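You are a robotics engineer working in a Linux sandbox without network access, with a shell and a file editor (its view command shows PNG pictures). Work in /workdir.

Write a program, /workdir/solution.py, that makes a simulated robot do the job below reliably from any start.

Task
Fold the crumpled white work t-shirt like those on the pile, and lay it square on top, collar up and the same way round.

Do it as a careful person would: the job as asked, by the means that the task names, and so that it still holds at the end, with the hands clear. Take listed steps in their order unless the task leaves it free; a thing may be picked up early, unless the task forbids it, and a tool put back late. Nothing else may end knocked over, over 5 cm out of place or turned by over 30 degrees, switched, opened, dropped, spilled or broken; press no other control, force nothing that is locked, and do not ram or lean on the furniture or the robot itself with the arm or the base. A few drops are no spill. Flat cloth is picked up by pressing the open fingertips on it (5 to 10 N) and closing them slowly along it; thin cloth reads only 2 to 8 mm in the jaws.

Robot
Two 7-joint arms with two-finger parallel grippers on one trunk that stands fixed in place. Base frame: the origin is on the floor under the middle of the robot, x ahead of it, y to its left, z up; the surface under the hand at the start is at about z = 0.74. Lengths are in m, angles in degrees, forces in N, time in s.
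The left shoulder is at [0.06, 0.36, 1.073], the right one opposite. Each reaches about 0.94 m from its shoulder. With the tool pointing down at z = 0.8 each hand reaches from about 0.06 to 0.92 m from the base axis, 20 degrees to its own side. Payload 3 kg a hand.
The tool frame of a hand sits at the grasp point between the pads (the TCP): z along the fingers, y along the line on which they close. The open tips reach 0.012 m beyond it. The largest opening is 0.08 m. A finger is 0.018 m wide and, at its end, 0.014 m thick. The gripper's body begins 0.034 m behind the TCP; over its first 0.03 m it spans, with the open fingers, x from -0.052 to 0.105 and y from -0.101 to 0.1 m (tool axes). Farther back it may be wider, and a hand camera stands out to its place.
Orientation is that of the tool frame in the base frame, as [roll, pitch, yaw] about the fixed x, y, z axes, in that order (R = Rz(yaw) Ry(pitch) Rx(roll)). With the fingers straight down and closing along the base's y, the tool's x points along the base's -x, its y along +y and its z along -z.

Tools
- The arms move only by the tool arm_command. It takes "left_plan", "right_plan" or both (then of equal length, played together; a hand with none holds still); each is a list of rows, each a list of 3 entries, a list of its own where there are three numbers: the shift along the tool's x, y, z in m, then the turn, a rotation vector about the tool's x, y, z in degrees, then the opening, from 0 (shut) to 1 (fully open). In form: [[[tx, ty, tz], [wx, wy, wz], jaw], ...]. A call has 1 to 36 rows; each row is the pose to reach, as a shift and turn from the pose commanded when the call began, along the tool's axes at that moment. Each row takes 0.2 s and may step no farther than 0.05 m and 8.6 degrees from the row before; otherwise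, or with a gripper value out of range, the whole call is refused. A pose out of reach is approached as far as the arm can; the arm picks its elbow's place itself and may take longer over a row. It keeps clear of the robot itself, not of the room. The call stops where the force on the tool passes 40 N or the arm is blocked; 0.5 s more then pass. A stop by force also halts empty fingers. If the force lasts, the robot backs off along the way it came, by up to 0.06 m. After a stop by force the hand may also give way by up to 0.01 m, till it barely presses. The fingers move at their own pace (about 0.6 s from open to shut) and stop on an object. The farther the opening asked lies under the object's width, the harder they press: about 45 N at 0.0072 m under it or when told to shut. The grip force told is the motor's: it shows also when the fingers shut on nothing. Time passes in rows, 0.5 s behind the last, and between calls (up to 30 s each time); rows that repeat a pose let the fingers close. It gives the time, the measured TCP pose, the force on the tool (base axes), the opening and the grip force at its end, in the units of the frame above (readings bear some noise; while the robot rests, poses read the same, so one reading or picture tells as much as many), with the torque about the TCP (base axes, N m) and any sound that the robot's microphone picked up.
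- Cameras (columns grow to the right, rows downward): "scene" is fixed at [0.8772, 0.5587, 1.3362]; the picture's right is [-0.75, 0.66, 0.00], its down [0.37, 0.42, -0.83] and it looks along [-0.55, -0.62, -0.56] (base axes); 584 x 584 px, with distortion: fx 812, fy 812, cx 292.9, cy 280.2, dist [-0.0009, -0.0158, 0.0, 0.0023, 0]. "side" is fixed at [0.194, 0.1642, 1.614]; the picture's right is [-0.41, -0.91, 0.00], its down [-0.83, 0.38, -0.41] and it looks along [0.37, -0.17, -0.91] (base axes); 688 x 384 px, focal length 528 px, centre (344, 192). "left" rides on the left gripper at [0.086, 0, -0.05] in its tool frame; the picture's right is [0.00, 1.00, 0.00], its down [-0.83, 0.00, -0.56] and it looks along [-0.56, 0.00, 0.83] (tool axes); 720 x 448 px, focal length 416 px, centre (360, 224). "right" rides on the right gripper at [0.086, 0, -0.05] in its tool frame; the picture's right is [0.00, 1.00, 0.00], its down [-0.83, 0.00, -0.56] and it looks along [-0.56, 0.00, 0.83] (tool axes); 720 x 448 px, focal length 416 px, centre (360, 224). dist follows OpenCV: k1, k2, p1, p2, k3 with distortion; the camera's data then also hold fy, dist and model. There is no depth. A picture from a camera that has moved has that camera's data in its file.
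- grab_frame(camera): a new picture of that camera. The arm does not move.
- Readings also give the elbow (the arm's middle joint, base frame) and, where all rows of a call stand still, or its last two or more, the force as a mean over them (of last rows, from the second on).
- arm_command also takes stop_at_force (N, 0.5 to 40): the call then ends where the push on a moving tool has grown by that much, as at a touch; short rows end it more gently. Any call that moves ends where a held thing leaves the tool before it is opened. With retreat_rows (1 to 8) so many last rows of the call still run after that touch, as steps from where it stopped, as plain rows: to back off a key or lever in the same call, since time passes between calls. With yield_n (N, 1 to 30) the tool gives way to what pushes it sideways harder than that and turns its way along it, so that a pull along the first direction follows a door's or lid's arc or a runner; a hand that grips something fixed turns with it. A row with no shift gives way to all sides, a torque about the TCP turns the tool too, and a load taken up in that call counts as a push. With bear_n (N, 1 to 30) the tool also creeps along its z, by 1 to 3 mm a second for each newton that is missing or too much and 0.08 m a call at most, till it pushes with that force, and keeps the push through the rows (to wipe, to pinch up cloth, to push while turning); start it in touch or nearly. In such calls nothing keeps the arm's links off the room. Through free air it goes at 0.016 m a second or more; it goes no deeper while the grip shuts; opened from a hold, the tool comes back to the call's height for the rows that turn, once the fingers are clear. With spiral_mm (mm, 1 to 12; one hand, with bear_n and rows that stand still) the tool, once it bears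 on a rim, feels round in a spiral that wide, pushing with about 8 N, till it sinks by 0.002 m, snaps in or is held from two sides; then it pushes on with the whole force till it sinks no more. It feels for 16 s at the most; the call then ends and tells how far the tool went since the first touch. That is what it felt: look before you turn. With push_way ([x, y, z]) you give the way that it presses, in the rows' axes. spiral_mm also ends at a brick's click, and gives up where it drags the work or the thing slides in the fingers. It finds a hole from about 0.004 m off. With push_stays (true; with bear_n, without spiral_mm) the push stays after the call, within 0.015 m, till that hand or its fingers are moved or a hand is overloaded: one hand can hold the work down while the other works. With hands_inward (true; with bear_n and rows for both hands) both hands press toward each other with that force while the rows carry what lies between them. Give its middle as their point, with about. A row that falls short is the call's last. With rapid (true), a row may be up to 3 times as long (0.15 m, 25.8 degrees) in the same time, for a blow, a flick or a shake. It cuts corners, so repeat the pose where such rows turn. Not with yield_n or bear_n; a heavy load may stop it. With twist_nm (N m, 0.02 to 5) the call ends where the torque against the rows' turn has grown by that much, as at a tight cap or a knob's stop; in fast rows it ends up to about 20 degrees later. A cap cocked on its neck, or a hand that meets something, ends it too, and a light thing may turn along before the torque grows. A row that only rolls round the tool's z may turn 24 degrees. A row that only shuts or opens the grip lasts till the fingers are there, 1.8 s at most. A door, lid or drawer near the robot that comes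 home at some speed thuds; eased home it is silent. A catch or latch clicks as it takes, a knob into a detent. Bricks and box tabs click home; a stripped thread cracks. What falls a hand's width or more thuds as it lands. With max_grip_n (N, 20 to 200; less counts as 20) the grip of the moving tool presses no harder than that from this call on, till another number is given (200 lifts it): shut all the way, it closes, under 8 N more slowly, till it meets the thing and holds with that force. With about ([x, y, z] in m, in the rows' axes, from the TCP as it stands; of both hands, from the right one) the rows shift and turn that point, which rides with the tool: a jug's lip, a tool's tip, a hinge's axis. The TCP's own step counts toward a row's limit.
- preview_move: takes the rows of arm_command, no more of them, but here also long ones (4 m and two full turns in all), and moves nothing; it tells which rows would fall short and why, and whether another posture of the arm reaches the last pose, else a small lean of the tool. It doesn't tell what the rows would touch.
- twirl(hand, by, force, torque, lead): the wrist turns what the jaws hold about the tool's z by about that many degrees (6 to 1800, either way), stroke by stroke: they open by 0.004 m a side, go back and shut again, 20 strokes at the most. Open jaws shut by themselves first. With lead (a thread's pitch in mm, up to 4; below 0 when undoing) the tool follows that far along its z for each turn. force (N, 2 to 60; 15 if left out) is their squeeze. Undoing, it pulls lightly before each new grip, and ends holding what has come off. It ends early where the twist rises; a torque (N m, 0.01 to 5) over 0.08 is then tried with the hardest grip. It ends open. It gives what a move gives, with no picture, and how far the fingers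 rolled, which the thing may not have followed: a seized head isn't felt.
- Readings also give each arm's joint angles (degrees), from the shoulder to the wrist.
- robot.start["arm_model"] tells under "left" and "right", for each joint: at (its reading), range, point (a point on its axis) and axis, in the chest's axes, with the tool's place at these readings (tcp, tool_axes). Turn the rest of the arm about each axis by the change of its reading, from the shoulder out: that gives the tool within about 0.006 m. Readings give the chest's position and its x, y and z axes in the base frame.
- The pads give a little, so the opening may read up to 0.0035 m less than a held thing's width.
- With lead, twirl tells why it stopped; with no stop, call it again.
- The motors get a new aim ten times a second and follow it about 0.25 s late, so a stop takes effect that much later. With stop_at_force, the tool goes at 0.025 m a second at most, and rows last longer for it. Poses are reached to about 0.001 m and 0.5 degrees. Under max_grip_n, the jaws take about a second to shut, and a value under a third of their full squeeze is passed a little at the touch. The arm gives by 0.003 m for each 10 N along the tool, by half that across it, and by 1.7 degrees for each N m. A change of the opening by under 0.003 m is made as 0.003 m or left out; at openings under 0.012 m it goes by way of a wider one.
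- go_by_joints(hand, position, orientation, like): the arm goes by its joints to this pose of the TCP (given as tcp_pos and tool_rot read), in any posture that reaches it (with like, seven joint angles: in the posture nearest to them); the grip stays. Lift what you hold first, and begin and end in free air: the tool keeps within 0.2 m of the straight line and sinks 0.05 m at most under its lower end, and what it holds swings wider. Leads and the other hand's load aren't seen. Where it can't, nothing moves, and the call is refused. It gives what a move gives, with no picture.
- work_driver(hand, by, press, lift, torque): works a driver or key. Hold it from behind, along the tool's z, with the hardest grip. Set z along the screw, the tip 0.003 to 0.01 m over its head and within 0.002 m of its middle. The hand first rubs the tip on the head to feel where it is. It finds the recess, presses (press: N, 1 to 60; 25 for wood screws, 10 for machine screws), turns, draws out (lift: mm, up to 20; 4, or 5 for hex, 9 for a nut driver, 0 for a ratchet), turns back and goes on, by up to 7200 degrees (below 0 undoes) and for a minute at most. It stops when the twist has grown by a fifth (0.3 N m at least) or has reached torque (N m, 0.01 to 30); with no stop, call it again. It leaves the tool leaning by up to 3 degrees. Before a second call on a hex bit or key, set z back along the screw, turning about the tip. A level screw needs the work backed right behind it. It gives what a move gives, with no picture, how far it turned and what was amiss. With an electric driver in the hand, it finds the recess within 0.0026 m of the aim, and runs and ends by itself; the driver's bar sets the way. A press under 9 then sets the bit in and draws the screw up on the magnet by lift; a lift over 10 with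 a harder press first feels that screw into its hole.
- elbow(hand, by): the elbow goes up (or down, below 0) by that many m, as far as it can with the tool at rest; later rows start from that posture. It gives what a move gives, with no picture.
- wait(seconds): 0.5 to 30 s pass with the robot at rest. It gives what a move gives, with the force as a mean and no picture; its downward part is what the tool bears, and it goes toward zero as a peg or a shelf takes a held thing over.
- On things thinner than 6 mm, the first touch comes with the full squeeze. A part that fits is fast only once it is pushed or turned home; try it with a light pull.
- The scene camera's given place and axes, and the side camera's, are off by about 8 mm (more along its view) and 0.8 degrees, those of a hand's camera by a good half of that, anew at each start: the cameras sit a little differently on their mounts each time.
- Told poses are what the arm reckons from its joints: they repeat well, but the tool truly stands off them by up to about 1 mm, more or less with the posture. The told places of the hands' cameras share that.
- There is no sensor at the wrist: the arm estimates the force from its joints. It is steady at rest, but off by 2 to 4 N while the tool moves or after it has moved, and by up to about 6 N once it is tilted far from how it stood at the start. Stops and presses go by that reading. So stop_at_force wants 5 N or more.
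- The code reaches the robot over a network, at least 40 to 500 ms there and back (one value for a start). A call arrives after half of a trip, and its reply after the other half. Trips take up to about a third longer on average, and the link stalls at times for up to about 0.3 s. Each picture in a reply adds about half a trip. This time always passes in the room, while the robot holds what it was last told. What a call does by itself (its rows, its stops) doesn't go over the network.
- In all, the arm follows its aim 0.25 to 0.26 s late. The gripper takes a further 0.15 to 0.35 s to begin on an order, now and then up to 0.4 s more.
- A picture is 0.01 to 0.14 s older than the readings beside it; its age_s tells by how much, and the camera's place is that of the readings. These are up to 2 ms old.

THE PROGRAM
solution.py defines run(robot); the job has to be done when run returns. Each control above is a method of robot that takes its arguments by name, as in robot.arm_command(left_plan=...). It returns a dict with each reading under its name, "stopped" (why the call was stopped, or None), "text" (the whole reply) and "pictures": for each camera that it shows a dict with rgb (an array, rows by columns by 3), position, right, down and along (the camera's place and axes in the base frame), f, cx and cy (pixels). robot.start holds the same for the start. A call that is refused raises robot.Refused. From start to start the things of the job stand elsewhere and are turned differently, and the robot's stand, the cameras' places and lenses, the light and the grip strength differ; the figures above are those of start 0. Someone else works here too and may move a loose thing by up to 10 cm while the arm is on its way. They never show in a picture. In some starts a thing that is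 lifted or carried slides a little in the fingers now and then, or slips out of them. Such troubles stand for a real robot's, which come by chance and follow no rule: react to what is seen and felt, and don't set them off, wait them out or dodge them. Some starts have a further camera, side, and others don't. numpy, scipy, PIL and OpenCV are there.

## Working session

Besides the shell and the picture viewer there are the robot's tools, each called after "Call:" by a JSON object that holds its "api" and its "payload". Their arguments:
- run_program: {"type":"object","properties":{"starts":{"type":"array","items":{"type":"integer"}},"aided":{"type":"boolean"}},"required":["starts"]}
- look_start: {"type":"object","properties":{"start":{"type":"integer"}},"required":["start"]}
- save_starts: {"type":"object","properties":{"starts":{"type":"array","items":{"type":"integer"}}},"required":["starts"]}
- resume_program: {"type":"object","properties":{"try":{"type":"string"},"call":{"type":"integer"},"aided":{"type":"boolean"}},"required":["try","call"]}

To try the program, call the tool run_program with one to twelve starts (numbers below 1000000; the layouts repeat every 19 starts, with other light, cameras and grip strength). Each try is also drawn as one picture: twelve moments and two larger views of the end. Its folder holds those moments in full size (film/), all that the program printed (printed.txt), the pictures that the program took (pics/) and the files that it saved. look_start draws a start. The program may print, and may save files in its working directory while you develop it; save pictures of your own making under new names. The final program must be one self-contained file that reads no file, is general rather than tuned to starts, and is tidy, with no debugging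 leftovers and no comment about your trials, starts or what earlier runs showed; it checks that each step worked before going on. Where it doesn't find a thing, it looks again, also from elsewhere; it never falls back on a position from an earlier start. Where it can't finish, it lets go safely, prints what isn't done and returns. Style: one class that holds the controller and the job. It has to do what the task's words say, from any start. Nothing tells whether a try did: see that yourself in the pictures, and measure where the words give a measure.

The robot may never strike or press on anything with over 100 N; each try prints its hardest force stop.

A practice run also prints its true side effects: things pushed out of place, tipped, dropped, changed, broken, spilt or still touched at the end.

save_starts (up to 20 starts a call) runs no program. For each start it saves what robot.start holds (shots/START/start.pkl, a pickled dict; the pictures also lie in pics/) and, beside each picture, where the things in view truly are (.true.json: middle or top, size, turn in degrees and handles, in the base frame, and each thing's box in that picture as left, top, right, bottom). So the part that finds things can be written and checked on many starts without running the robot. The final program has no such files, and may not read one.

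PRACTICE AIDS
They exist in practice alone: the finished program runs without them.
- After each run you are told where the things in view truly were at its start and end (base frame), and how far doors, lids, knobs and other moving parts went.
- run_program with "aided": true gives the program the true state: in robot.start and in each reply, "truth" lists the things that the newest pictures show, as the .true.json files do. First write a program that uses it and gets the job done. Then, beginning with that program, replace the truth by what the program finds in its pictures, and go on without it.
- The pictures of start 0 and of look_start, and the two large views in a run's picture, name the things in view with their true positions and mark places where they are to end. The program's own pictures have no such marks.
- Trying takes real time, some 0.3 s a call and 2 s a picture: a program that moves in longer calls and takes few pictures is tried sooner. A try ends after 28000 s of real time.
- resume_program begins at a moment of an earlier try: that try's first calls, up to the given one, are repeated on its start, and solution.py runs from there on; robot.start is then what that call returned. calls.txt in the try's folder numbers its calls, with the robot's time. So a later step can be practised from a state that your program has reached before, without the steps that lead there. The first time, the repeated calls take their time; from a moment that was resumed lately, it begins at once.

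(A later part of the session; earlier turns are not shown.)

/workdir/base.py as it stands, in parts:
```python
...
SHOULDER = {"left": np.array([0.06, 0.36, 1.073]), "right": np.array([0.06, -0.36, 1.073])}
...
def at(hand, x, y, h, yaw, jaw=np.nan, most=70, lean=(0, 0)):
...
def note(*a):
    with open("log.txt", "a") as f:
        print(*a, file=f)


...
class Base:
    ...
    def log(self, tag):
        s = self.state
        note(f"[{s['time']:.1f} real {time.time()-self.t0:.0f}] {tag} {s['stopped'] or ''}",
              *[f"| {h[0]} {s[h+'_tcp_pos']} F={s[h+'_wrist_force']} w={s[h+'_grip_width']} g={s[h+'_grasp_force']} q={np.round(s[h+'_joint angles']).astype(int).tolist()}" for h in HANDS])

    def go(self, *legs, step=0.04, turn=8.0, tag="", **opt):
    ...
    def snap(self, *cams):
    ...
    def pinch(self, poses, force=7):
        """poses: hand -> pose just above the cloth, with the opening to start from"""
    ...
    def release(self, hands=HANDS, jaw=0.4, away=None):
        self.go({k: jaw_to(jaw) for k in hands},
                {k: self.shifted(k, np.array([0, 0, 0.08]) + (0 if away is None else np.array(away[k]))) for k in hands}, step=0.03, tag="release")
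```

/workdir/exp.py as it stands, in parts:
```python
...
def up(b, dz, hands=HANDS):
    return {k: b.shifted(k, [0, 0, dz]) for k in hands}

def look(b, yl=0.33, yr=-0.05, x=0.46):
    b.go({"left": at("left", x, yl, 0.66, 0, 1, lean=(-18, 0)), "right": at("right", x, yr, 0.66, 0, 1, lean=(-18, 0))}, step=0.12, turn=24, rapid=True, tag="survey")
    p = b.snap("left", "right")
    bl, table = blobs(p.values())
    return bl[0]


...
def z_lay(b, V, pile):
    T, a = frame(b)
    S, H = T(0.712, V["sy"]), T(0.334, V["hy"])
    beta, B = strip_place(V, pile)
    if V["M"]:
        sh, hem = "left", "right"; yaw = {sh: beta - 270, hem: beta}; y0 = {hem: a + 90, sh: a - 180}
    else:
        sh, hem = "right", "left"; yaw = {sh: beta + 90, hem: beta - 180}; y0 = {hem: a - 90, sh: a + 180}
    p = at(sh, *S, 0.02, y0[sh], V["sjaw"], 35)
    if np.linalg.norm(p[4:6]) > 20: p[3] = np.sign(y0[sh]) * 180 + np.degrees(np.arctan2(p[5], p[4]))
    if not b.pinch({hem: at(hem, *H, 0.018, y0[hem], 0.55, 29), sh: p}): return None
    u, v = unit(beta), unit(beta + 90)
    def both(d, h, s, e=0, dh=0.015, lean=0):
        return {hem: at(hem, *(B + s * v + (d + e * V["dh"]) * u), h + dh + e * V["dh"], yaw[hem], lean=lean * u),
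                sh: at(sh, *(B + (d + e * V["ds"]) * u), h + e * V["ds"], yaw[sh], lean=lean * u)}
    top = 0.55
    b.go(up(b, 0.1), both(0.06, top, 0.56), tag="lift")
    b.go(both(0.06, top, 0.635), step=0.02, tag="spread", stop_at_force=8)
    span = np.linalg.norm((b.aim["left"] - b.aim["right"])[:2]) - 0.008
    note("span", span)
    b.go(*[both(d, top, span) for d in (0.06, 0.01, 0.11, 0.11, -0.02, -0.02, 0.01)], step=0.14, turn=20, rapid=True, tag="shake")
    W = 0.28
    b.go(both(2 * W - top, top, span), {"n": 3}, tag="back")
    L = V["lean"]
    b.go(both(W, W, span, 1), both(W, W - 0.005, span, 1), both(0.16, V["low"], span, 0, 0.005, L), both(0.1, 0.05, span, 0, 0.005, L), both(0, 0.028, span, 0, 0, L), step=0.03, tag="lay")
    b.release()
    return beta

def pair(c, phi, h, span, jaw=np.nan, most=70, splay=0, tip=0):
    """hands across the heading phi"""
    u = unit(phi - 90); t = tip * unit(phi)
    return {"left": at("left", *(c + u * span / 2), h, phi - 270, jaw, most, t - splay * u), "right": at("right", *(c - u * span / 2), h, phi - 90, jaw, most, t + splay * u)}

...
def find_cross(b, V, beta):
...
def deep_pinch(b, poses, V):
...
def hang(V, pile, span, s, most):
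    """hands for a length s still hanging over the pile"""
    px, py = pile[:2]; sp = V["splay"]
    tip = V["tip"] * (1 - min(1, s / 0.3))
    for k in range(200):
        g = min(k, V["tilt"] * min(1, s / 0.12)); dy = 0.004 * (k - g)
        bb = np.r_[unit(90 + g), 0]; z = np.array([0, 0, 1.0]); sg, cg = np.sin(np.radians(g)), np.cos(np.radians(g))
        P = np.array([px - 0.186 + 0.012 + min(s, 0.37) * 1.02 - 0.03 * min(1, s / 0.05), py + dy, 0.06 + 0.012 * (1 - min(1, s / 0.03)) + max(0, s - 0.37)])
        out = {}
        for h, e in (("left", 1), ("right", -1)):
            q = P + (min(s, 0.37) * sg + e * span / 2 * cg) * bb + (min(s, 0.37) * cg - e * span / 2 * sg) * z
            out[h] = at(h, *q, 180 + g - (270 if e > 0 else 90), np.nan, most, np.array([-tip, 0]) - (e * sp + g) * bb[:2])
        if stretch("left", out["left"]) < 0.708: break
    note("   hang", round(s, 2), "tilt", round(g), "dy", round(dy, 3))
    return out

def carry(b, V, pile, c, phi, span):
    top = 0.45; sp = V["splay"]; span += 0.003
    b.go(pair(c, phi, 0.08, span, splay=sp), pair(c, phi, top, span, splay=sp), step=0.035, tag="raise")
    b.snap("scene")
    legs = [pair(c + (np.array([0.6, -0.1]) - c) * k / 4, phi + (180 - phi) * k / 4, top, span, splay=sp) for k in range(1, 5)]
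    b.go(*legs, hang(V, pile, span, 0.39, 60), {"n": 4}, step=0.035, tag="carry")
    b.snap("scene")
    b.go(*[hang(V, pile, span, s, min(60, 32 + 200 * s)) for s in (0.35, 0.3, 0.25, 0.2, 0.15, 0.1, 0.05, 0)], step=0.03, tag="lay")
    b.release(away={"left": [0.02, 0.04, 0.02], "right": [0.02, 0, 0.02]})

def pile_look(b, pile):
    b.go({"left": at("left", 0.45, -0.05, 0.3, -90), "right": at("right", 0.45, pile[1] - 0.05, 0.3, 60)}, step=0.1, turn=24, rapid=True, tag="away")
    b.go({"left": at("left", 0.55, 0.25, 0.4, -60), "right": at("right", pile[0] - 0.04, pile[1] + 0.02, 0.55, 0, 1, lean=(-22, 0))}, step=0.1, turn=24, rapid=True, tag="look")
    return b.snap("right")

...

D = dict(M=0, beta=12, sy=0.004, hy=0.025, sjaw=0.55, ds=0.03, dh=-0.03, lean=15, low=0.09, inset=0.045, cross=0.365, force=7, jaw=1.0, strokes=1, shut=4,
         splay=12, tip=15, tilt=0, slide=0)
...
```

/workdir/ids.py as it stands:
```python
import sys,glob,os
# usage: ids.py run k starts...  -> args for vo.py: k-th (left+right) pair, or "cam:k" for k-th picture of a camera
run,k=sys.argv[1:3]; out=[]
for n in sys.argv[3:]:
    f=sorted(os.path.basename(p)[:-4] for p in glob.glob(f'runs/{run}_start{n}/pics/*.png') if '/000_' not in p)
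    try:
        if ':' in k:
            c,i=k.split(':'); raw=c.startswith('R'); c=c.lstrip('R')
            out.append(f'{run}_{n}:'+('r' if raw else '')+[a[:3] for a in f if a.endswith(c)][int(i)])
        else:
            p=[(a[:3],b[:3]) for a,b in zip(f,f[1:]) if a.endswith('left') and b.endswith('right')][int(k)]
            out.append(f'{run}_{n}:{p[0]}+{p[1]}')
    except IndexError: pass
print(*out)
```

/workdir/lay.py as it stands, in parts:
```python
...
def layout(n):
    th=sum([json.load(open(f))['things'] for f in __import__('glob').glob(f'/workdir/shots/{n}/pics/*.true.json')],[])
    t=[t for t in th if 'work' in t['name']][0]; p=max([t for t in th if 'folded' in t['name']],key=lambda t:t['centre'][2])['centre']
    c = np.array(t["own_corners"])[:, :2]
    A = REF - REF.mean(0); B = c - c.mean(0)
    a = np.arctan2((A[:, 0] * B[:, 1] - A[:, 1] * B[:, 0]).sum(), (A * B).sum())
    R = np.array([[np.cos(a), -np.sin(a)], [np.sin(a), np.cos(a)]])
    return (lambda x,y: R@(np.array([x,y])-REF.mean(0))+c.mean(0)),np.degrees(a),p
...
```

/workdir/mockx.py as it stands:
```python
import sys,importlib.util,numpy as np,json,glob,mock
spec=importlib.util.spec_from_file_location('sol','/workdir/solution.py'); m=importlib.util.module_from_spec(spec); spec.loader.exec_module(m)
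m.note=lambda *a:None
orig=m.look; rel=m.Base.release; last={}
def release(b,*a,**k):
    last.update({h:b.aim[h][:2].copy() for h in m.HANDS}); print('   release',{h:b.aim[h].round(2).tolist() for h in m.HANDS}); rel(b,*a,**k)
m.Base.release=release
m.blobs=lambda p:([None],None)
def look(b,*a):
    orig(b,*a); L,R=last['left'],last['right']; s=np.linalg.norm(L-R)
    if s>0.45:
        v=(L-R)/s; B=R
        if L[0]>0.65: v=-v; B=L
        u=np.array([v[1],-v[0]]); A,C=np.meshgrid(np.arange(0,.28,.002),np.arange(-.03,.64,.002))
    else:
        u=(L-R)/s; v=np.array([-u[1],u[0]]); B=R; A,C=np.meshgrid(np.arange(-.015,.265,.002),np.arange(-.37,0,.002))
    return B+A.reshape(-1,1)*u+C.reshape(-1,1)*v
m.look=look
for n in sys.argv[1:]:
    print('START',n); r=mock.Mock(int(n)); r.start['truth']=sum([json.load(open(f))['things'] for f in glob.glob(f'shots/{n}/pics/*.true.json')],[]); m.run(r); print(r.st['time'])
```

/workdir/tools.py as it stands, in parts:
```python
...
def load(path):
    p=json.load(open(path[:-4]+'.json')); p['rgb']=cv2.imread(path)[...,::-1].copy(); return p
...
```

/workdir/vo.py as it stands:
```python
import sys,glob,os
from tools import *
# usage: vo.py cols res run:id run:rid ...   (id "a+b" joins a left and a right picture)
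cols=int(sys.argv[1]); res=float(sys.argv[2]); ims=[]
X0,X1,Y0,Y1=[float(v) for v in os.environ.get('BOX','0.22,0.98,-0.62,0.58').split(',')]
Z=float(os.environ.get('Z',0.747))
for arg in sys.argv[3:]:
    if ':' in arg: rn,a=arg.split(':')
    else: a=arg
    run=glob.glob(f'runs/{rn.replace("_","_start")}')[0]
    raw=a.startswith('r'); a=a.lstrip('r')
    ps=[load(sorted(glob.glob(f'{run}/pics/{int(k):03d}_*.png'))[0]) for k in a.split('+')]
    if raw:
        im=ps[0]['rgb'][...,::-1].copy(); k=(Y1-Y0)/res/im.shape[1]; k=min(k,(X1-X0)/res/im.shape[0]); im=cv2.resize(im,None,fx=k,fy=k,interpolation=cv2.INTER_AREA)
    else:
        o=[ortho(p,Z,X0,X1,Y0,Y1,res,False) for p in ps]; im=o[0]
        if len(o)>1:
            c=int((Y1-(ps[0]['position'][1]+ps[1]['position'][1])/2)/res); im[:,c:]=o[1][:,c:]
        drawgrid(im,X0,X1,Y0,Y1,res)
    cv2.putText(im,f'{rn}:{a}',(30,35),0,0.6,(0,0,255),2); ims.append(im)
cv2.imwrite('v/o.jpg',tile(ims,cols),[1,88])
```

View /workdir/v/o.jpg

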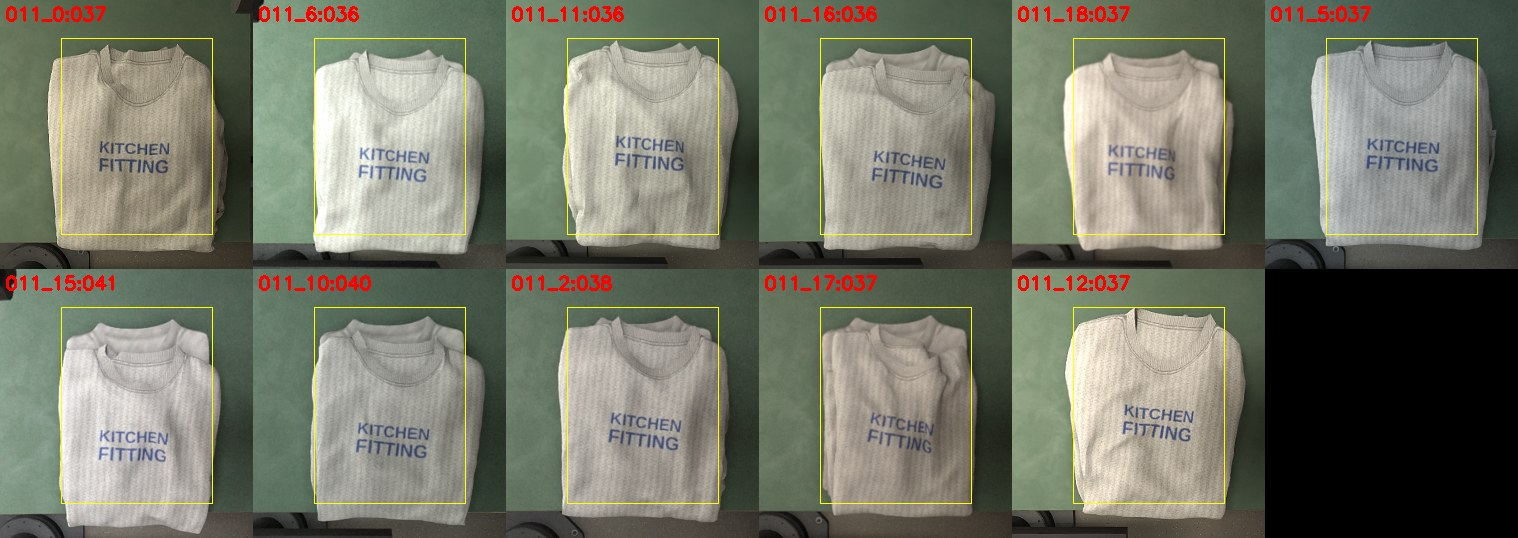

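```bash
cd /workdir && cat > tr.py <<'E'
import sys,re,numpy as np
run=sys.argv[1]
for s in sys.argv[2:]:
    L=open(f'runs/{run}_start{s}/log.txt').read().split('\n')
    T=[eval(l.split('truth',1)[1]) for l in L if l.strip().startswith('truth')]
    t=T[1]; c=np.array(t['corners'])[:,:2]; o=np.array(t['own_corners']); n=np.array(t['neck'])
    th=float([l for l in L if l.startswith('strip')][0].split()[1]); u=np.array([np.cos(np.radians(th)),np.sin(np.radians(th))]); v=np.array([-u[1],u[0]])
    f=lambda p:'(%.3f,%.3f)'%((p[:2]-n[:2])@u,(p[:2]-n[:2])@v)
    print(s,'outline',*[f(p) for p in c],'| own',*[f(p) for p in o])
E
python3 tr.py 011 0 6 11 16 18 5 15 10 2 17 12; grep truth runs/011_start15/log.txt; S="0 6 11 16 18 5 15 10 2 17 12"; BOX=0.3,0.92,-0.3,0.55 python3 vo.py 4 0.0024 $(python3 ids.py 011 Rscene:0 0 6 11 5 15 10) $(python3 ids.py 011 1 0 6 11 15 10 17)
```

```text
0 outline (-0.112,0.642) (-0.116,0.034) (0.159,0.001) (0.156,0.650) | own (0.039,0.623) (-0.058,0.631) (0.064,0.135) (-0.009,0.119)
6 outline (-0.129,0.638) (-0.110,0.021) (0.157,0.001) (0.149,0.649) | own (0.019,0.620) (-0.082,0.637) (0.059,0.134) (-0.025,0.114)
11 outline (-0.136,0.635) (-0.130,0.012) (0.101,0.001) (0.154,0.636) | own (0.039,0.632) (-0.099,0.645) (0.060,0.112) (0.011,0.117)
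16 outline (-0.125,0.659) (-0.077,-0.005) (0.156,0.005) (0.156,0.655) | own (0.031,0.623) (-0.084,0.664) (0.067,0.136) (-0.012,0.130)
18 outline (-0.151,0.652) (-0.119,0.021) (0.117,-0.007) (0.153,0.647) | own (0.035,0.649) (-0.114,0.663) (0.051,0.134) (-0.070,0.137)
5 outline (-0.125,0.639) (-0.114,0.022) (0.159,0.005) (0.149,0.651) | own (0.025,0.620) (-0.071,0.635) (0.065,0.129) (-0.017,0.123)
15 outline (-0.134,0.655) (-0.116,0.019) (0.106,0.002) (0.166,0.654) | own (0.052,0.655) (-0.100,0.659) (0.061,0.144) (-0.057,0.137)
10 outline (-0.152,0.650) (-0.149,0.026) (0.113,-0.006) (0.147,0.649) | own (0.042,0.645) (-0.107,0.658) (0.044,0.124) (-0.071,0.154)
2 outline (-0.139,0.664) (-0.121,0.030) (0.154,0.008) (0.155,0.655) | own (0.032,0.634) (-0.105,0.671) (0.069,0.147) (-0.025,0.125)
17 outline (-0.125,0.651) (-0.122,0.025) (0.125,-0.009) (0.155,0.645) | own (0.062,0.643) (-0.092,0.664) (0.077,0.133) (-0.076,0.125)
12 outline (-0.128,0.644) (-0.125,0.027) (0.121,0.001) (0.145,0.638) | own (0.012,0.620) (-0.080,0.647) (0.060,0.135) (-0.032,0.122)
   truth {'centre': [0.571, 0.104, 0.752], 'corners': [[0.292, 0.285, 0.742], [0.361, -0.133, 0.742], [0.74, -0.19, 0.742], [0.677, 0.378, 0.749]], 'top_z': 0.794, 'own_corners': [[0.292, 0.285, 0.742], [0.361, -0.133, 0.742], [0.741, -0.182, 0.757], [0.663, 0.379, 0.741]], 'lies_open': 0.55, 'neck': [0.724, 0.116, 0.746]}
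   truth {'centre': [0.609, 0.124, 0.747], 'corners': [[0.389, 0.436, 0.758], [0.547, -0.18, 0.742], [0.767, -0.148, 0.767], [0.682, 0.501, 0.752]], 'top_z': 0.775, 'own_corners': [[0.571, 0.477, 0.742], [0.422, 0.448, 0.742], [0.692, -0.019, 0.747], [0.578, -0.052, 0.741]], 'lies_open': 0.52, 'neck': [0.664, -0.173, 0.742]}
   truth {'centre': [0.602, 0.173, 1.059], 'corners': [[0.462, 0.196, 0.94], [0.461, 0.106, 0.907], [0.728, 0.154, 0.878], [0.719, 0.242, 0.971]], 'top_z': 1.223, 'own_corners': [[0.651, 0.205, 0.918], [0.482, 0.161, 0.916], [0.633, 0.17, 0.997], [0.566, 0.169, 0.954]], 'lies_open': 0.07, 'neck': [0.592, 0.158, 0.873]}
   truth {'centre': [0.647, -0.437, 1.072], 'corners': [[0.599, -0.56, 0.943], [0.683, -0.568, 0.924], [0.7, -0.342, 1.097], [0.611, -0.303, 1.173]], 'top_z': 1.23, 'own_corners': [[0.62, -0.391, 0.941], [0.635, -0.549, 0.921], [0.657, -0.424, 0.993], [0.642, -0.471, 0.978]], 'lies_open': 0.07, 'neck': [0.671, -0.427, 0.891]}
   truth {'centre': [0.389, -0.435, 0.788], 'corners': [[0.229, -0.563, 0.767], [0.546, -0.593, 0.777], [0.583, -0.305, 0.794], [0.237, -0.3, 0.754]], 'top_z': 0.817, 'own_corners': [[0.506, -0.387, 0.783], [0.492, -0.569, 0.784], [0.486, -0.439, 0.807], [0.492, -0.458, 0.781]], 'lies_open': 0.3, 'neck': [0.576, -0.439, 0.781]}
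   truth {'centre': [0.384, -0.302, 0.787], 'corners': [[0.229, -0.17, 0.749], [0.229, -0.435, 0.765], [0.533, -0.462, 0.775], [0.574, -0.167, 0.795]], 'top_z': 0.817, 'own_corners': [[0.5, -0.252, 0.783], [0.492, -0.431, 0.782], [0.481, -0.303, 0.807], [0.489, -0.323, 0.782]], 'lies_open': 0.3, 'neck': [0.572, -0.301, 0.781]}
```

View /workdir/v/o.jpg

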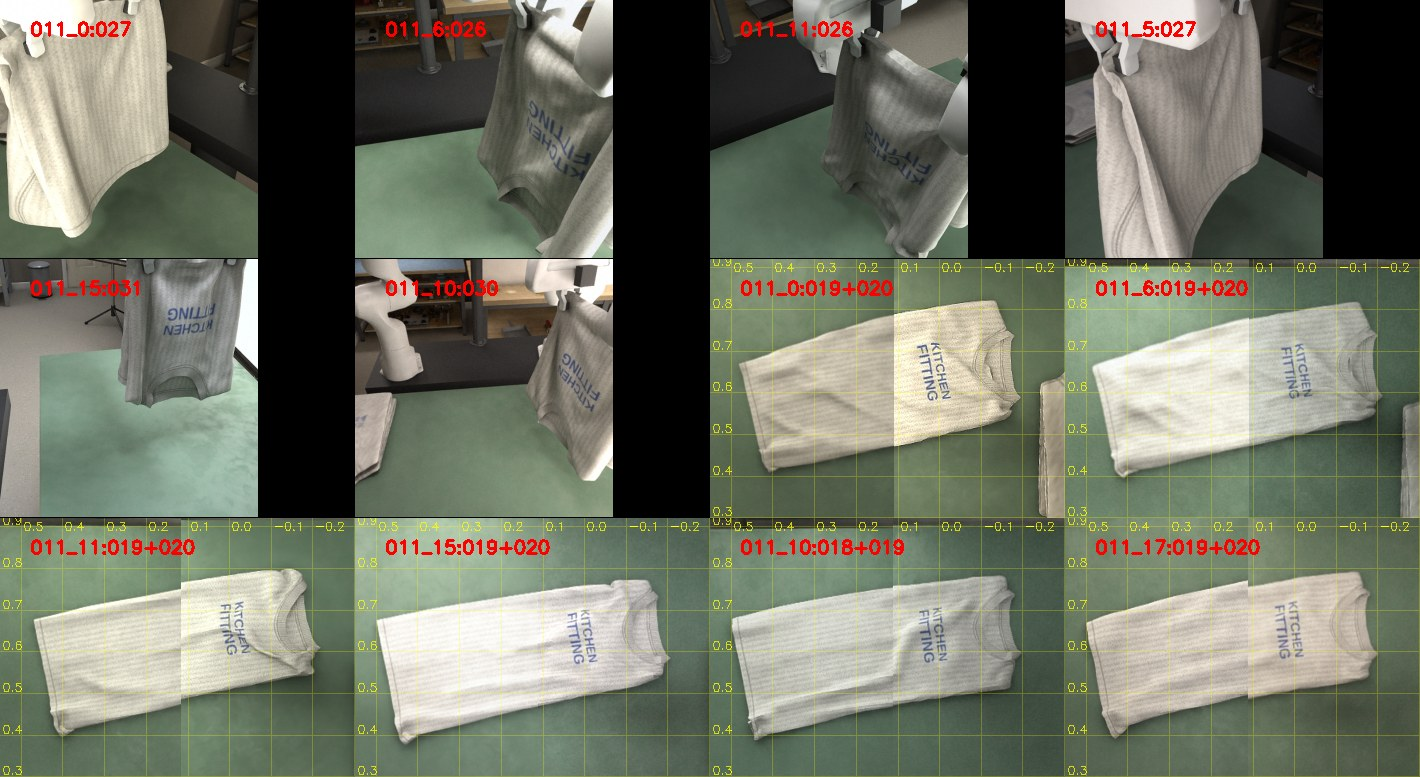

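```bash
cd /workdir && cat tools.py | head -50; ls runs/011_start0/pics; BOX=0.28,0.80,-0.24,0.42 python3 vo.py 1 0.0006 $(python3 ids.py 011 0 0)
```

```text
import numpy as np, cv2, json, pickle
def project(p,P):
    d=P-np.asarray(p['position']); z=d@np.asarray(p['along']); 
    x=d@np.asarray(p['right'])/z; y=d@np.asarray(p['down'])/z
    if 'dist' in p and p['dist'] is not None:
        k1,k2,p1,p2,k3=p['dist']; r2=x*x+y*y; r2=np.minimum(r2,1.0); k=1+k1*r2+k2*r2**2+k3*r2**3
        x,y=x*k+2*p1*x*y+p2*(r2+2*x*x), y*k+p1*(r2+2*y*y)+2*p2*x*y
    u=p['cx']+p['f']*x; v=p['cy']+p.get('fy',p['f'])*y
    u=np.where(z>0.01,u,-1e4)
    return u,v
def ortho(p,z=0.74,x0=0.1,x1=1.2,y0=-0.9,y1=0.9,res=0.002,grid=True):
    xs=np.arange(x1,x0,-res); ys=np.arange(y1,y0,-res)
    X,Y=np.meshgrid(xs,ys,indexing='ij'); P=np.stack([X,Y,np.full_like(X,z)],-1)
    u,v=project(p,P)
    im=cv2.remap(np.ascontiguousarray(p['rgb'][...,::-1]),u.astype(np.float32),v.astype(np.float32),cv2.INTER_LINEAR)
    if grid: drawgrid(im,x0,x1,y0,y1,res)
    return im
def drawgrid(im,x0,x1,y0,y1,res):
    ov=im.copy()
    for x in np.arange(np.ceil(x0*10)/10,x1,0.1):
        r=int(round((x1-x)/res)); cv2.line(ov,(0,r),(im.shape[1],r),(0,255,255),1); cv2.putText(im,f'{x:.1f}',(2,r-2),0,0.4,(0,255,255),1)
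    for y in np.arange(np.ceil(y0*10)/10,y1,0.1):
        c=int(round((y1-y)/res)); cv2.line(ov,(c,0),(c,im.shape[0]),(0,255,255),1); cv2.putText(im,f'{y:.1f}',(c+2,12),0,0.4,(0,255,255),1)
    im[:]=cv2.addWeighted(im,0.75,ov,0.25,0)
def load(path):
    p=json.load(open(path[:-4]+'.json')); p['rgb']=cv2.imread(path)[...,::-1].copy(); return p
def tile(ims,cols):
    H=max(i.shape[0] for i in ims); W=max(i.shape[1] for i in ims); out=[]
    for i in ims:
        c=np.zeros((H,W,3),np.uint8); c[:i.shape[0],:i.shape[1]]=i; out.append(c)
    while len(out)%cols: out.append(np.zeros_like(out[0]))
    return np.vstack([np.hstack(out[r:r+cols]) for r in range(0,len(out),cols)])
000_left.json
000_left.png
000_right.json
000_right.png
000_scene.json
000_scene.png
000_side.json
000_side.png
002_left.json
002_left.png
003_right.json
003_right.png
019_left.json
019_left.png
020_right.json
020_right.png
027_scene.json
027_scene.png
030_scene.json
030_scene.png
037_right.json
037_right.png
```

View /workdir/v/o.jpg

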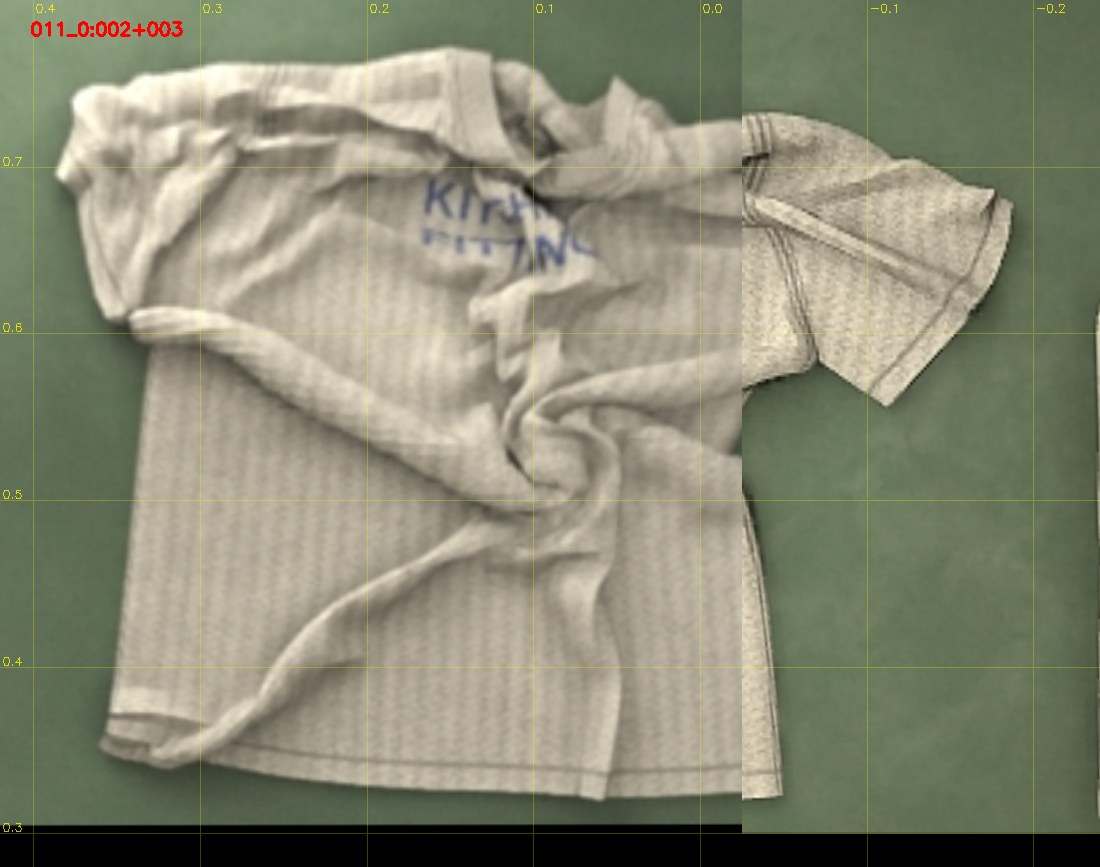

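```bash
cd /workdir && cat lay.py; for s in 2 12 17 15; do grep hang runs/011_start$s/log.txt | tr '\n' ';' | sed 's/ \+/ /g'; echo; done; grep "span\|spread" runs/011_start{0,6,11,15,10,17,2}/log.txt | cut -c1-140; python3 -c "import cv2;print(cv2.__version__, hasattr(cv2,'SIFT_create'))"
```

```text
import json,numpy as np
REF = np.array([[0.347, 0.364], [0.322, -0.059], [0.681, -0.191], [0.73, 0.374]])
def layout(n):
    th=sum([json.load(open(f))['things'] for f in __import__('glob').glob(f'/workdir/shots/{n}/pics/*.true.json')],[])
    t=[t for t in th if 'work' in t['name']][0]; p=max([t for t in th if 'folded' in t['name']],key=lambda t:t['centre'][2])['centre']
    c = np.array(t["own_corners"])[:, :2]
    A = REF - REF.mean(0); B = c - c.mean(0)
    a = np.arctan2((A[:, 0] * B[:, 1] - A[:, 1] * B[:, 0]).sum(), (A * B).sum())
    R = np.array([[np.cos(a), -np.sin(a)], [np.sin(a), np.cos(a)]])
    return (lambda x,y: R@(np.array([x,y])-REF.mean(0))+c.mean(0)),np.degrees(a),p
if __name__=='__main__':
  L=np.array([.06,.36]);Rr=np.array([.06,-.36])
  def lat(sh,far,near):
    d=(far-sh)/np.linalg.norm(far-sh); v=near-sh; return d[0]*v[1]-d[1]*v[0]
  for n in range(19):
    T,a,p=layout(n); S=T(0.712,-0.015); H=T(0.332,0.018)
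    print(n,'a %.0f'%a,S.round(2),H.round(2),'R-sh %.3f lat %.3f | L-sh %.3f lat %.3f'%(np.linalg.norm(S-Rr),lat(Rr,S,H),np.linalg.norm(S-L),-lat(L,S,H)),p[:2])
 hang 0.39 tilt 5 dy 0.0; hang 0.35 tilt 2 dy 0.0; hang 0.3 tilt 0 dy 0.0; hang 0.25 tilt 0 dy 0.0; hang 0.2 tilt 0 dy 0.0; hang 0.15 tilt 0 dy 0.0; hang 0.1 tilt 0 dy 0.0; hang 0.05 tilt 0 dy 0.0; hang 0 tilt 0 dy 0.0;
[18.9 real 196] spread stopped in row 4 (left hand): the force on the tool changed by as much as was asked; the commanded pose now lies on the row's line, as far along as the tool got | l [0.4783, 0.4547, 1.3047] F=[0.5, -4.2, -2.5] w=0.0034 g=35.1 q=[16, -23, -22, 106, -8, 96, -173] | r [0.6066, -0.1521, 1.2903] F=[-1.1, 4.1, -1.3] w=0.0046 g=35.3 q=[6, 8, 16, 76, -2, 96, -80]; hang 0.39 tilt 6 dy 0.0; hang 0.35 tilt 4 dy 0.0; hang 0.3 tilt 0 dy 0.0; hang 0.25 tilt 0 dy 0.0; hang 0.2 tilt 0 dy 0.0; hang 0.15 tilt 0 dy 0.0; hang 0.1 tilt 0 dy 0.0; hang 0.05 tilt 0 dy 0.0; hang 0 tilt 0 dy 0.0;
 hang 0.39 tilt 12 dy 0.0; hang 0.35 tilt 10 dy 0.0; hang 0.3 tilt 4 dy 0.0; hang 0.25 tilt 0 dy 0.0; hang 0.2 tilt 0 dy 0.0; hang 0.15 tilt 0 dy 0.0; hang 0.1 tilt 0 dy 0.0; hang 0.05 tilt 0 dy 0.0; hang 0 tilt 0 dy 0.0;
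 hang 0.39 tilt 1 dy 0.0; hang 0.35 tilt 0 dy 0.0; hang 0.3 tilt 0 dy 0.0; hang 0.25 tilt 0 dy 0.0; hang 0.2 tilt 0 dy 0.0; hang 0.15 tilt 0 dy 0.0; hang 0.1 tilt 0 dy 0.0; hang 0.05 tilt 0 dy 0.0; hang 0 tilt 0 dy 0.0;
runs/011_start0/log.txt:[25.1 real 249] spread stopped in row 4 (left hand): the force on the tool changed by as much as was asked; the comm
runs/011_start0/log.txt:span 0.6187665673917203
runs/011_start6/log.txt:[21.8 real 245] spread stopped in row 4 (left hand): the force on the tool changed by as much as was asked; the comm
runs/011_start6/log.txt:span 0.6156095092283311
runs/011_start11/log.txt:[24.1 real 243] spread stopped in row 4 (left hand): the force on the tool changed by as much as was asked; the com
runs/011_start11/log.txt:span 0.6023679627896601
runs/011_start15/log.txt:[26.4 real 264] spread  | l [0.4768, 0.4632, 1.3054] F=[-0.1, -2.4, -1.5] w=0.003 g=35.6 q=[14, -23, -22, 106, -8, 
runs/011_start15/log.txt:span 0.6265452308543498
runs/011_start10/log.txt:[24.3 real 248] spread stopped in row 4 (left hand): the force on the tool changed by as much as was asked; the com
runs/011_start10/log.txt:span 0.6205954660988258
runs/011_start17/log.txt:[24.7 real 245] spread  | l [0.4769, 0.463, 1.3053] F=[1.4, -2.4, 1.2] w=0.0046 g=5.3 q=[18, -24, -24, 106, -9, 95,
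runs/011_start17/log.txt:span 0.6254570072230633
runs/011_start2/log.txt:[25.7 real 257] spread  | l [0.477, 0.4619, 1.3053] F=[0.0, -7.1, -1.0] w=0.0035 g=29.0 q=[14, -22, -21, 106, -8, 96
runs/011_start2/log.txt:span 0.6233819763027766
4.12.0 True
```

```bash
cd /workdir && cat > gs.py <<'E'
import sys,re
for s in sys.argv[2:]:
    out=[]
    for l in open(f'runs/{sys.argv[1]}_start{s}/log.txt'):
        m=re.match(r'\[([\d.]+) real \d+\] (\w+)',l)
        if m and m[2] in('pinch','lift','spread','shake','lay','raise','carry'):
            w=re.findall(r'w=([\d.]+) g=([\d.]+)',l); out.append(m[2][:2]+' '+','.join('%.1f/%.0f'%(float(a)*1000,float(b)) for a,b in w))
    print(s,' | '.join(out))
E
python3 gs.py 011 0 6 11 16 18 5 15 10 2 17 12
```

```text
0 pi 3.5/45,6.2/6 | li 3.2/46,4.2/45 | sp 3.2/45,4.2/45 | sh 3.2/45,4.2/45 | la 3.2/45,4.2/45 | pi 6.9/28,4.7/45 | ra 6.6/27,4.6/45 | ca 6.2/26,4.6/45 | la 6.2/25,4.6/45
6 pi 5.8/4,4.1/30 | li 3.4/30,4.1/30 | sp 3.4/30,4.1/30 | sh 3.4/30,4.1/30 | la 3.4/30,4.1/30 | pi 9.2/30,7.5/18 | ra 9.2/30,7.1/18 | ca 8.2/29,7.1/18 | la 7.8/28,7.1/19
11 pi 6.3/4,6.7/6 | li 3.0/34,4.0/34 | sp 3.0/34,4.0/34 | sh 3.0/34,4.0/34 | la 3.0/34,4.0/34 | pi 6.5/22,8.0/21 | ra 6.5/21,7.5/20 | ca 6.3/21,7.3/19 | la 6.3/21,7.5/19
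16 pi 3.4/43,6.3/4 | li 3.2/43,4.0/43 | sp 3.2/42,4.0/43 | sh 3.2/43,4.0/43 | la 3.2/43,4.0/43 | pi 7.9/25,7.0/33 | ra 7.7/24,6.8/31 | ca 7.6/22,6.7/32 | la 7.4/22,6.7/31
18 pi 5.5/5,6.8/10 | li 3.3/40,5.7/6 | sp 3.3/40,5.5/5 | sh 3.3/41,5.5/5 | la 3.3/40,5.5/6 | pi 6.8/23,7.0/18 | ra 6.6/21,6.8/17 | ca 6.4/20,6.6/16 | la 6.4/20,6.6/16
5 pi 3.5/42,4.1/43 | li 3.2/41,4.0/42 | sp 3.2/42,4.0/43 | sh 3.2/41,4.0/42 | la 3.2/42,4.0/42 | pi 5.0/42,7.0/32 | ra 4.9/42,6.8/31 | ca 4.6/42,6.6/30 | la 4.6/42,6.6/30
15 pi 6.0/5,7.5/11 | li 3.0/35,6.6/9 | sp 3.0/36,6.0/6 | sh 3.3/35,6.0/6 | la 3.0/35,5.7/6 | pi 7.8/23,7.8/26 | pi 7.5/22,7.5/35 | ra 7.5/22,7.2/35 | ca 7.5/22,7.2/35 | la 7.5/22,7.2/35
10 pi 6.5/4,6.7/5 | li 3.4/24,5.8/4 | sp 3.4/24,3.8/24 | sh 3.4/24,3.8/24 | la 3.4/24,3.8/24 | pi 7.6/7,8.3/8 | pi 8.8/8,7.2/22 | ra 8.3/6,7.0/21 | ca 8.3/6,7.0/21 | la 8.3/6,6.8/21
2 pi 6.5/6,6.0/4 | li 3.2/29,4.3/29 | sp 3.5/29,4.0/29 | sh 3.5/29,4.3/29 | la 3.5/29,4.0/30 | pi 8.8/19,8.3/28 | ra 8.0/18,8.0/26 | ca 7.7/16,7.5/25 | la 7.5/16,7.3/24
17 pi 4.8/6,6.6/6 | li 4.6/6,5.6/4 | sp 4.6/5,3.7/31 | sh 4.6/6,3.7/30 | la 4.6/6,3.7/30 | pi 6.7/18,4.3/30 | ra 6.6/16,4.2/30 | ca 6.4/16,4.0/30 | la 6.4/16,4.0/30
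12 pi 3.6/35,5.2/34 | li 3.4/35,4.6/34 | sp 3.4/35,4.6/35 | sh 3.4/35,4.6/35 | la 3.4/35,4.6/35 | pi 4.4/35,8.2/28 | ra 4.4/35,7.5/26 | ca 4.4/35,7.3/25 | la 4.4/36,7.3/25
```

```bash
cd /workdir && python3 - <<'E'
import json,glob
C=[]
for n in range(19):
    th=sum([json.load(open(f))['things'] for f in glob.glob(f'shots/{n}/pics/*.true.json')],[])
    C.append([t for t in th if 'work' in t['name']][0]['centre'][:2])
from lay import layout
P=[list(layout(n)[2][:2]) if n!=13 else [0.469,-0.494] for n in range(19)]
s=open('exp.py').read()
s=s.replace('''    p = at(sh, *S, 0.02, y0[sh], V["sjaw"], 35)
''','''    r = S - SHOULDER[sh][:2]; far = np.linalg.norm(r); r /= far
    if far > 0.85:
        az = 180 + np.degrees(np.arctan2(r[1], r[0])); G = S - (far - 0.845) * r
        if not b.pinch({sh: at(sh, *G, 0.02, az, 0.55, 30)}): return None
        b.go(up(b, 0.015, [sh]), {sh: at(sh, *(G - (far - 0.81) * r), 0.03, az)}, step=0.02, tag="nearer")
        b.release([sh]); S = S - (far - 0.81) * r
        b.snap("right")
    p = at(sh, *S, 0.02, y0[sh], V["sjaw"], 35)
''')
s=s[:s.index('D = dict(M=0')]
s+=f'CENTRES = np.array({C})\nPILES = {P}\n'
s+='''
def view(b, k, x=0.46):
    p = {"A": at("right", x, -0.05, 0.62, 0, 1, lean=(-18, 10)), "B": at("right", 0.62, 0.05, 0.42, 180, 1, lean=(25, 0)), "C": at("right", 0.42, -0.42, 0.6, 0, 1, lean=(-22, 0))}[k]
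    b.go({"right": p, "left": at("left", 0.5, 0.62, 0.45, -60, 1)}, step=0.12, turn=24, rapid=True, tag="view")
    return b.snap("right")

D = dict(M=0, beta=12, sy=0.004, hy=0.055, sjaw=0.55, ds=0.02, dh=-0.04, lean=15, low=0.09, inset=0.045, cross=0.365, force=7, jaw=1.0, strokes=1, shut=4,
         splay=12, tip=15, tilt=30, slide=0)
VARIANTS = {3: dict(), 1: dict(hy=0.07), 4: dict(hy=0.045, ds=0.01), 14: dict(hy=0.07, ds=0.01, dh=-0.05), 7: dict(ds=0.0, dh=-0.03), 8: dict(hy=0.045, inset=0.055), 9: dict(hy=0.062),
            13: dict(hy=0.085, sy=0.012), 0: dict(inset=0.055, lean=0), 6: dict(hy=0.07, low=0.12), 12: dict(hy=0.062, lean=25, sy=0.012, ds=0.01), 2: dict(hy=0.062, sy=-0.004, ds=0.01, dh=-0.05)}

def run(robot):
    b = Base(robot)
    t = [t for t in robot.start["truth"] if "work" in t["name"]][0]
    n = int(np.argmin(np.linalg.norm(CENTRES - t["centre"][:2], axis=1)))
    V = {**D, **VARIANTS[n]}
    note(n, VARIANTS[n])
    pile = PILES[n]
    for k in "CAB": view(b, k)
    beta = z_lay(b, V, pile)
    if beta is None: return
    c, phi, span = find_cross(b, V, beta)
    if not deep_pinch(b, pair(c, phi, 0.024, span, V["jaw"], 25, V["splay"]), V): return
    carry(b, V, pile, c, phi, span)
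    pile_look(b, pile)
'''
s=s.replace('''    b.snap("scene")
    b.go(*[hang''','''    b.snap("left", "right")
    b.go(*[hang''')
open('exp.py','w').write(s)
E
cat base.py vis.py exp.py > solution.py; python3 mockx.py 3 1 13 2>&1 | cut -c1-200 | head -40; python3 mockx.py 9 | head -12
```

```text
START 3
   release {'left': [0.42, 0.44, 0.77, -168.0, 14.67, 3.12, 0.0], 'right': [0.55, -0.17, 0.77, 102.0, 14.67, 3.12, 0.0]}
   release {'left': [0.3, -0.46, 0.81, -90.0, -15.0, -28.0, 0.0], 'right': [0.3, -0.65, 0.81, 90.0, -15.0, 12.0, 0.0]}
56.60000000000001
START 1
   release {'left': [0.42, 0.44, 0.77, -168.0, 14.67, 3.12, 0.0], 'right': [0.55, -0.17, 0.77, 102.0, 14.67, 3.12, 0.0]}
   release {'left': [0.4, -0.4, 0.81, -90.0, -15.0, -22.0, 0.0], 'right': [0.4, -0.59, 0.81, 90.0, -15.0, 12.0, 0.0]}
55.0
START 13
   release {'left': [0.42, 0.44, 0.77, -168.0, 14.67, 3.12, 0.0], 'right': [0.55, -0.17, 0.77, 102.0, 14.67, 3.12, 0.0]}
   release {'left': [0.3, -0.4, 0.81, -90.0, -15.0, -12.0, 0.0], 'right': [0.3, -0.59, 0.81, 90.0, -15.0, 12.0, 0.0]}
55.00000000000001
START 9
   release {'left': [0.5, 0.62, 1.19, -60.0, 0.0, 0.0, 1.0], 'right': [0.74, -0.0, 0.77, 207.74, 0.0, 0.0, 0.0]}
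   release {'left': [0.42, 0.44, 0.77, -168.0, 14.67, 3.12, 0.0], 'right': [0.55, -0.17, 0.77, 102.0, 14.67, 3.12, 0.0]}
   release {'left': [0.4, -0.3, 0.81, -90.0, -15.0, -12.0, 0.0], 'right': [0.4, -0.49, 0.81, 90.0, -15.0, 12.0, 0.0]}
62.20000000000001
```

```bash
cd /workdir && sed -i 's/np.array(\[-tip, 0\]) - (e \* sp + g)/np.array([-tip * (e < 0), 0]) - (e * sp + g)/; s/min(60, 32 + 200 \* s)/min(60, 46 + 200 * s)/' exp.py && cat base.py vis.py exp.py > solution.py; python3 mockx.py 3 1 2>&1 | cut -c1-200 | head -40
```

```text
START 3
   release {'left': [0.42, 0.44, 0.77, -168.0, 14.67, 3.12, 0.0], 'right': [0.55, -0.17, 0.77, 102.0, 14.67, 3.12, 0.0]}
   release {'left': [0.3, -0.5, 0.81, -90.0, -0.0, -46.0, 0.0], 'right': [0.3, -0.69, 0.81, 90.0, -15.0, 12.0, 0.0]}
56.400000000000006
START 1
   release {'left': [0.42, 0.44, 0.77, -168.0, 14.67, 3.12, 0.0], 'right': [0.55, -0.17, 0.77, 102.0, 14.67, 3.12, 0.0]}
   release {'left': [0.4, -0.4, 0.81, -90.0, -0.0, -13.0, 0.0], 'right': [0.4, -0.59, 0.81, 90.0, -15.0, 12.0, 0.0]}
55.0
```

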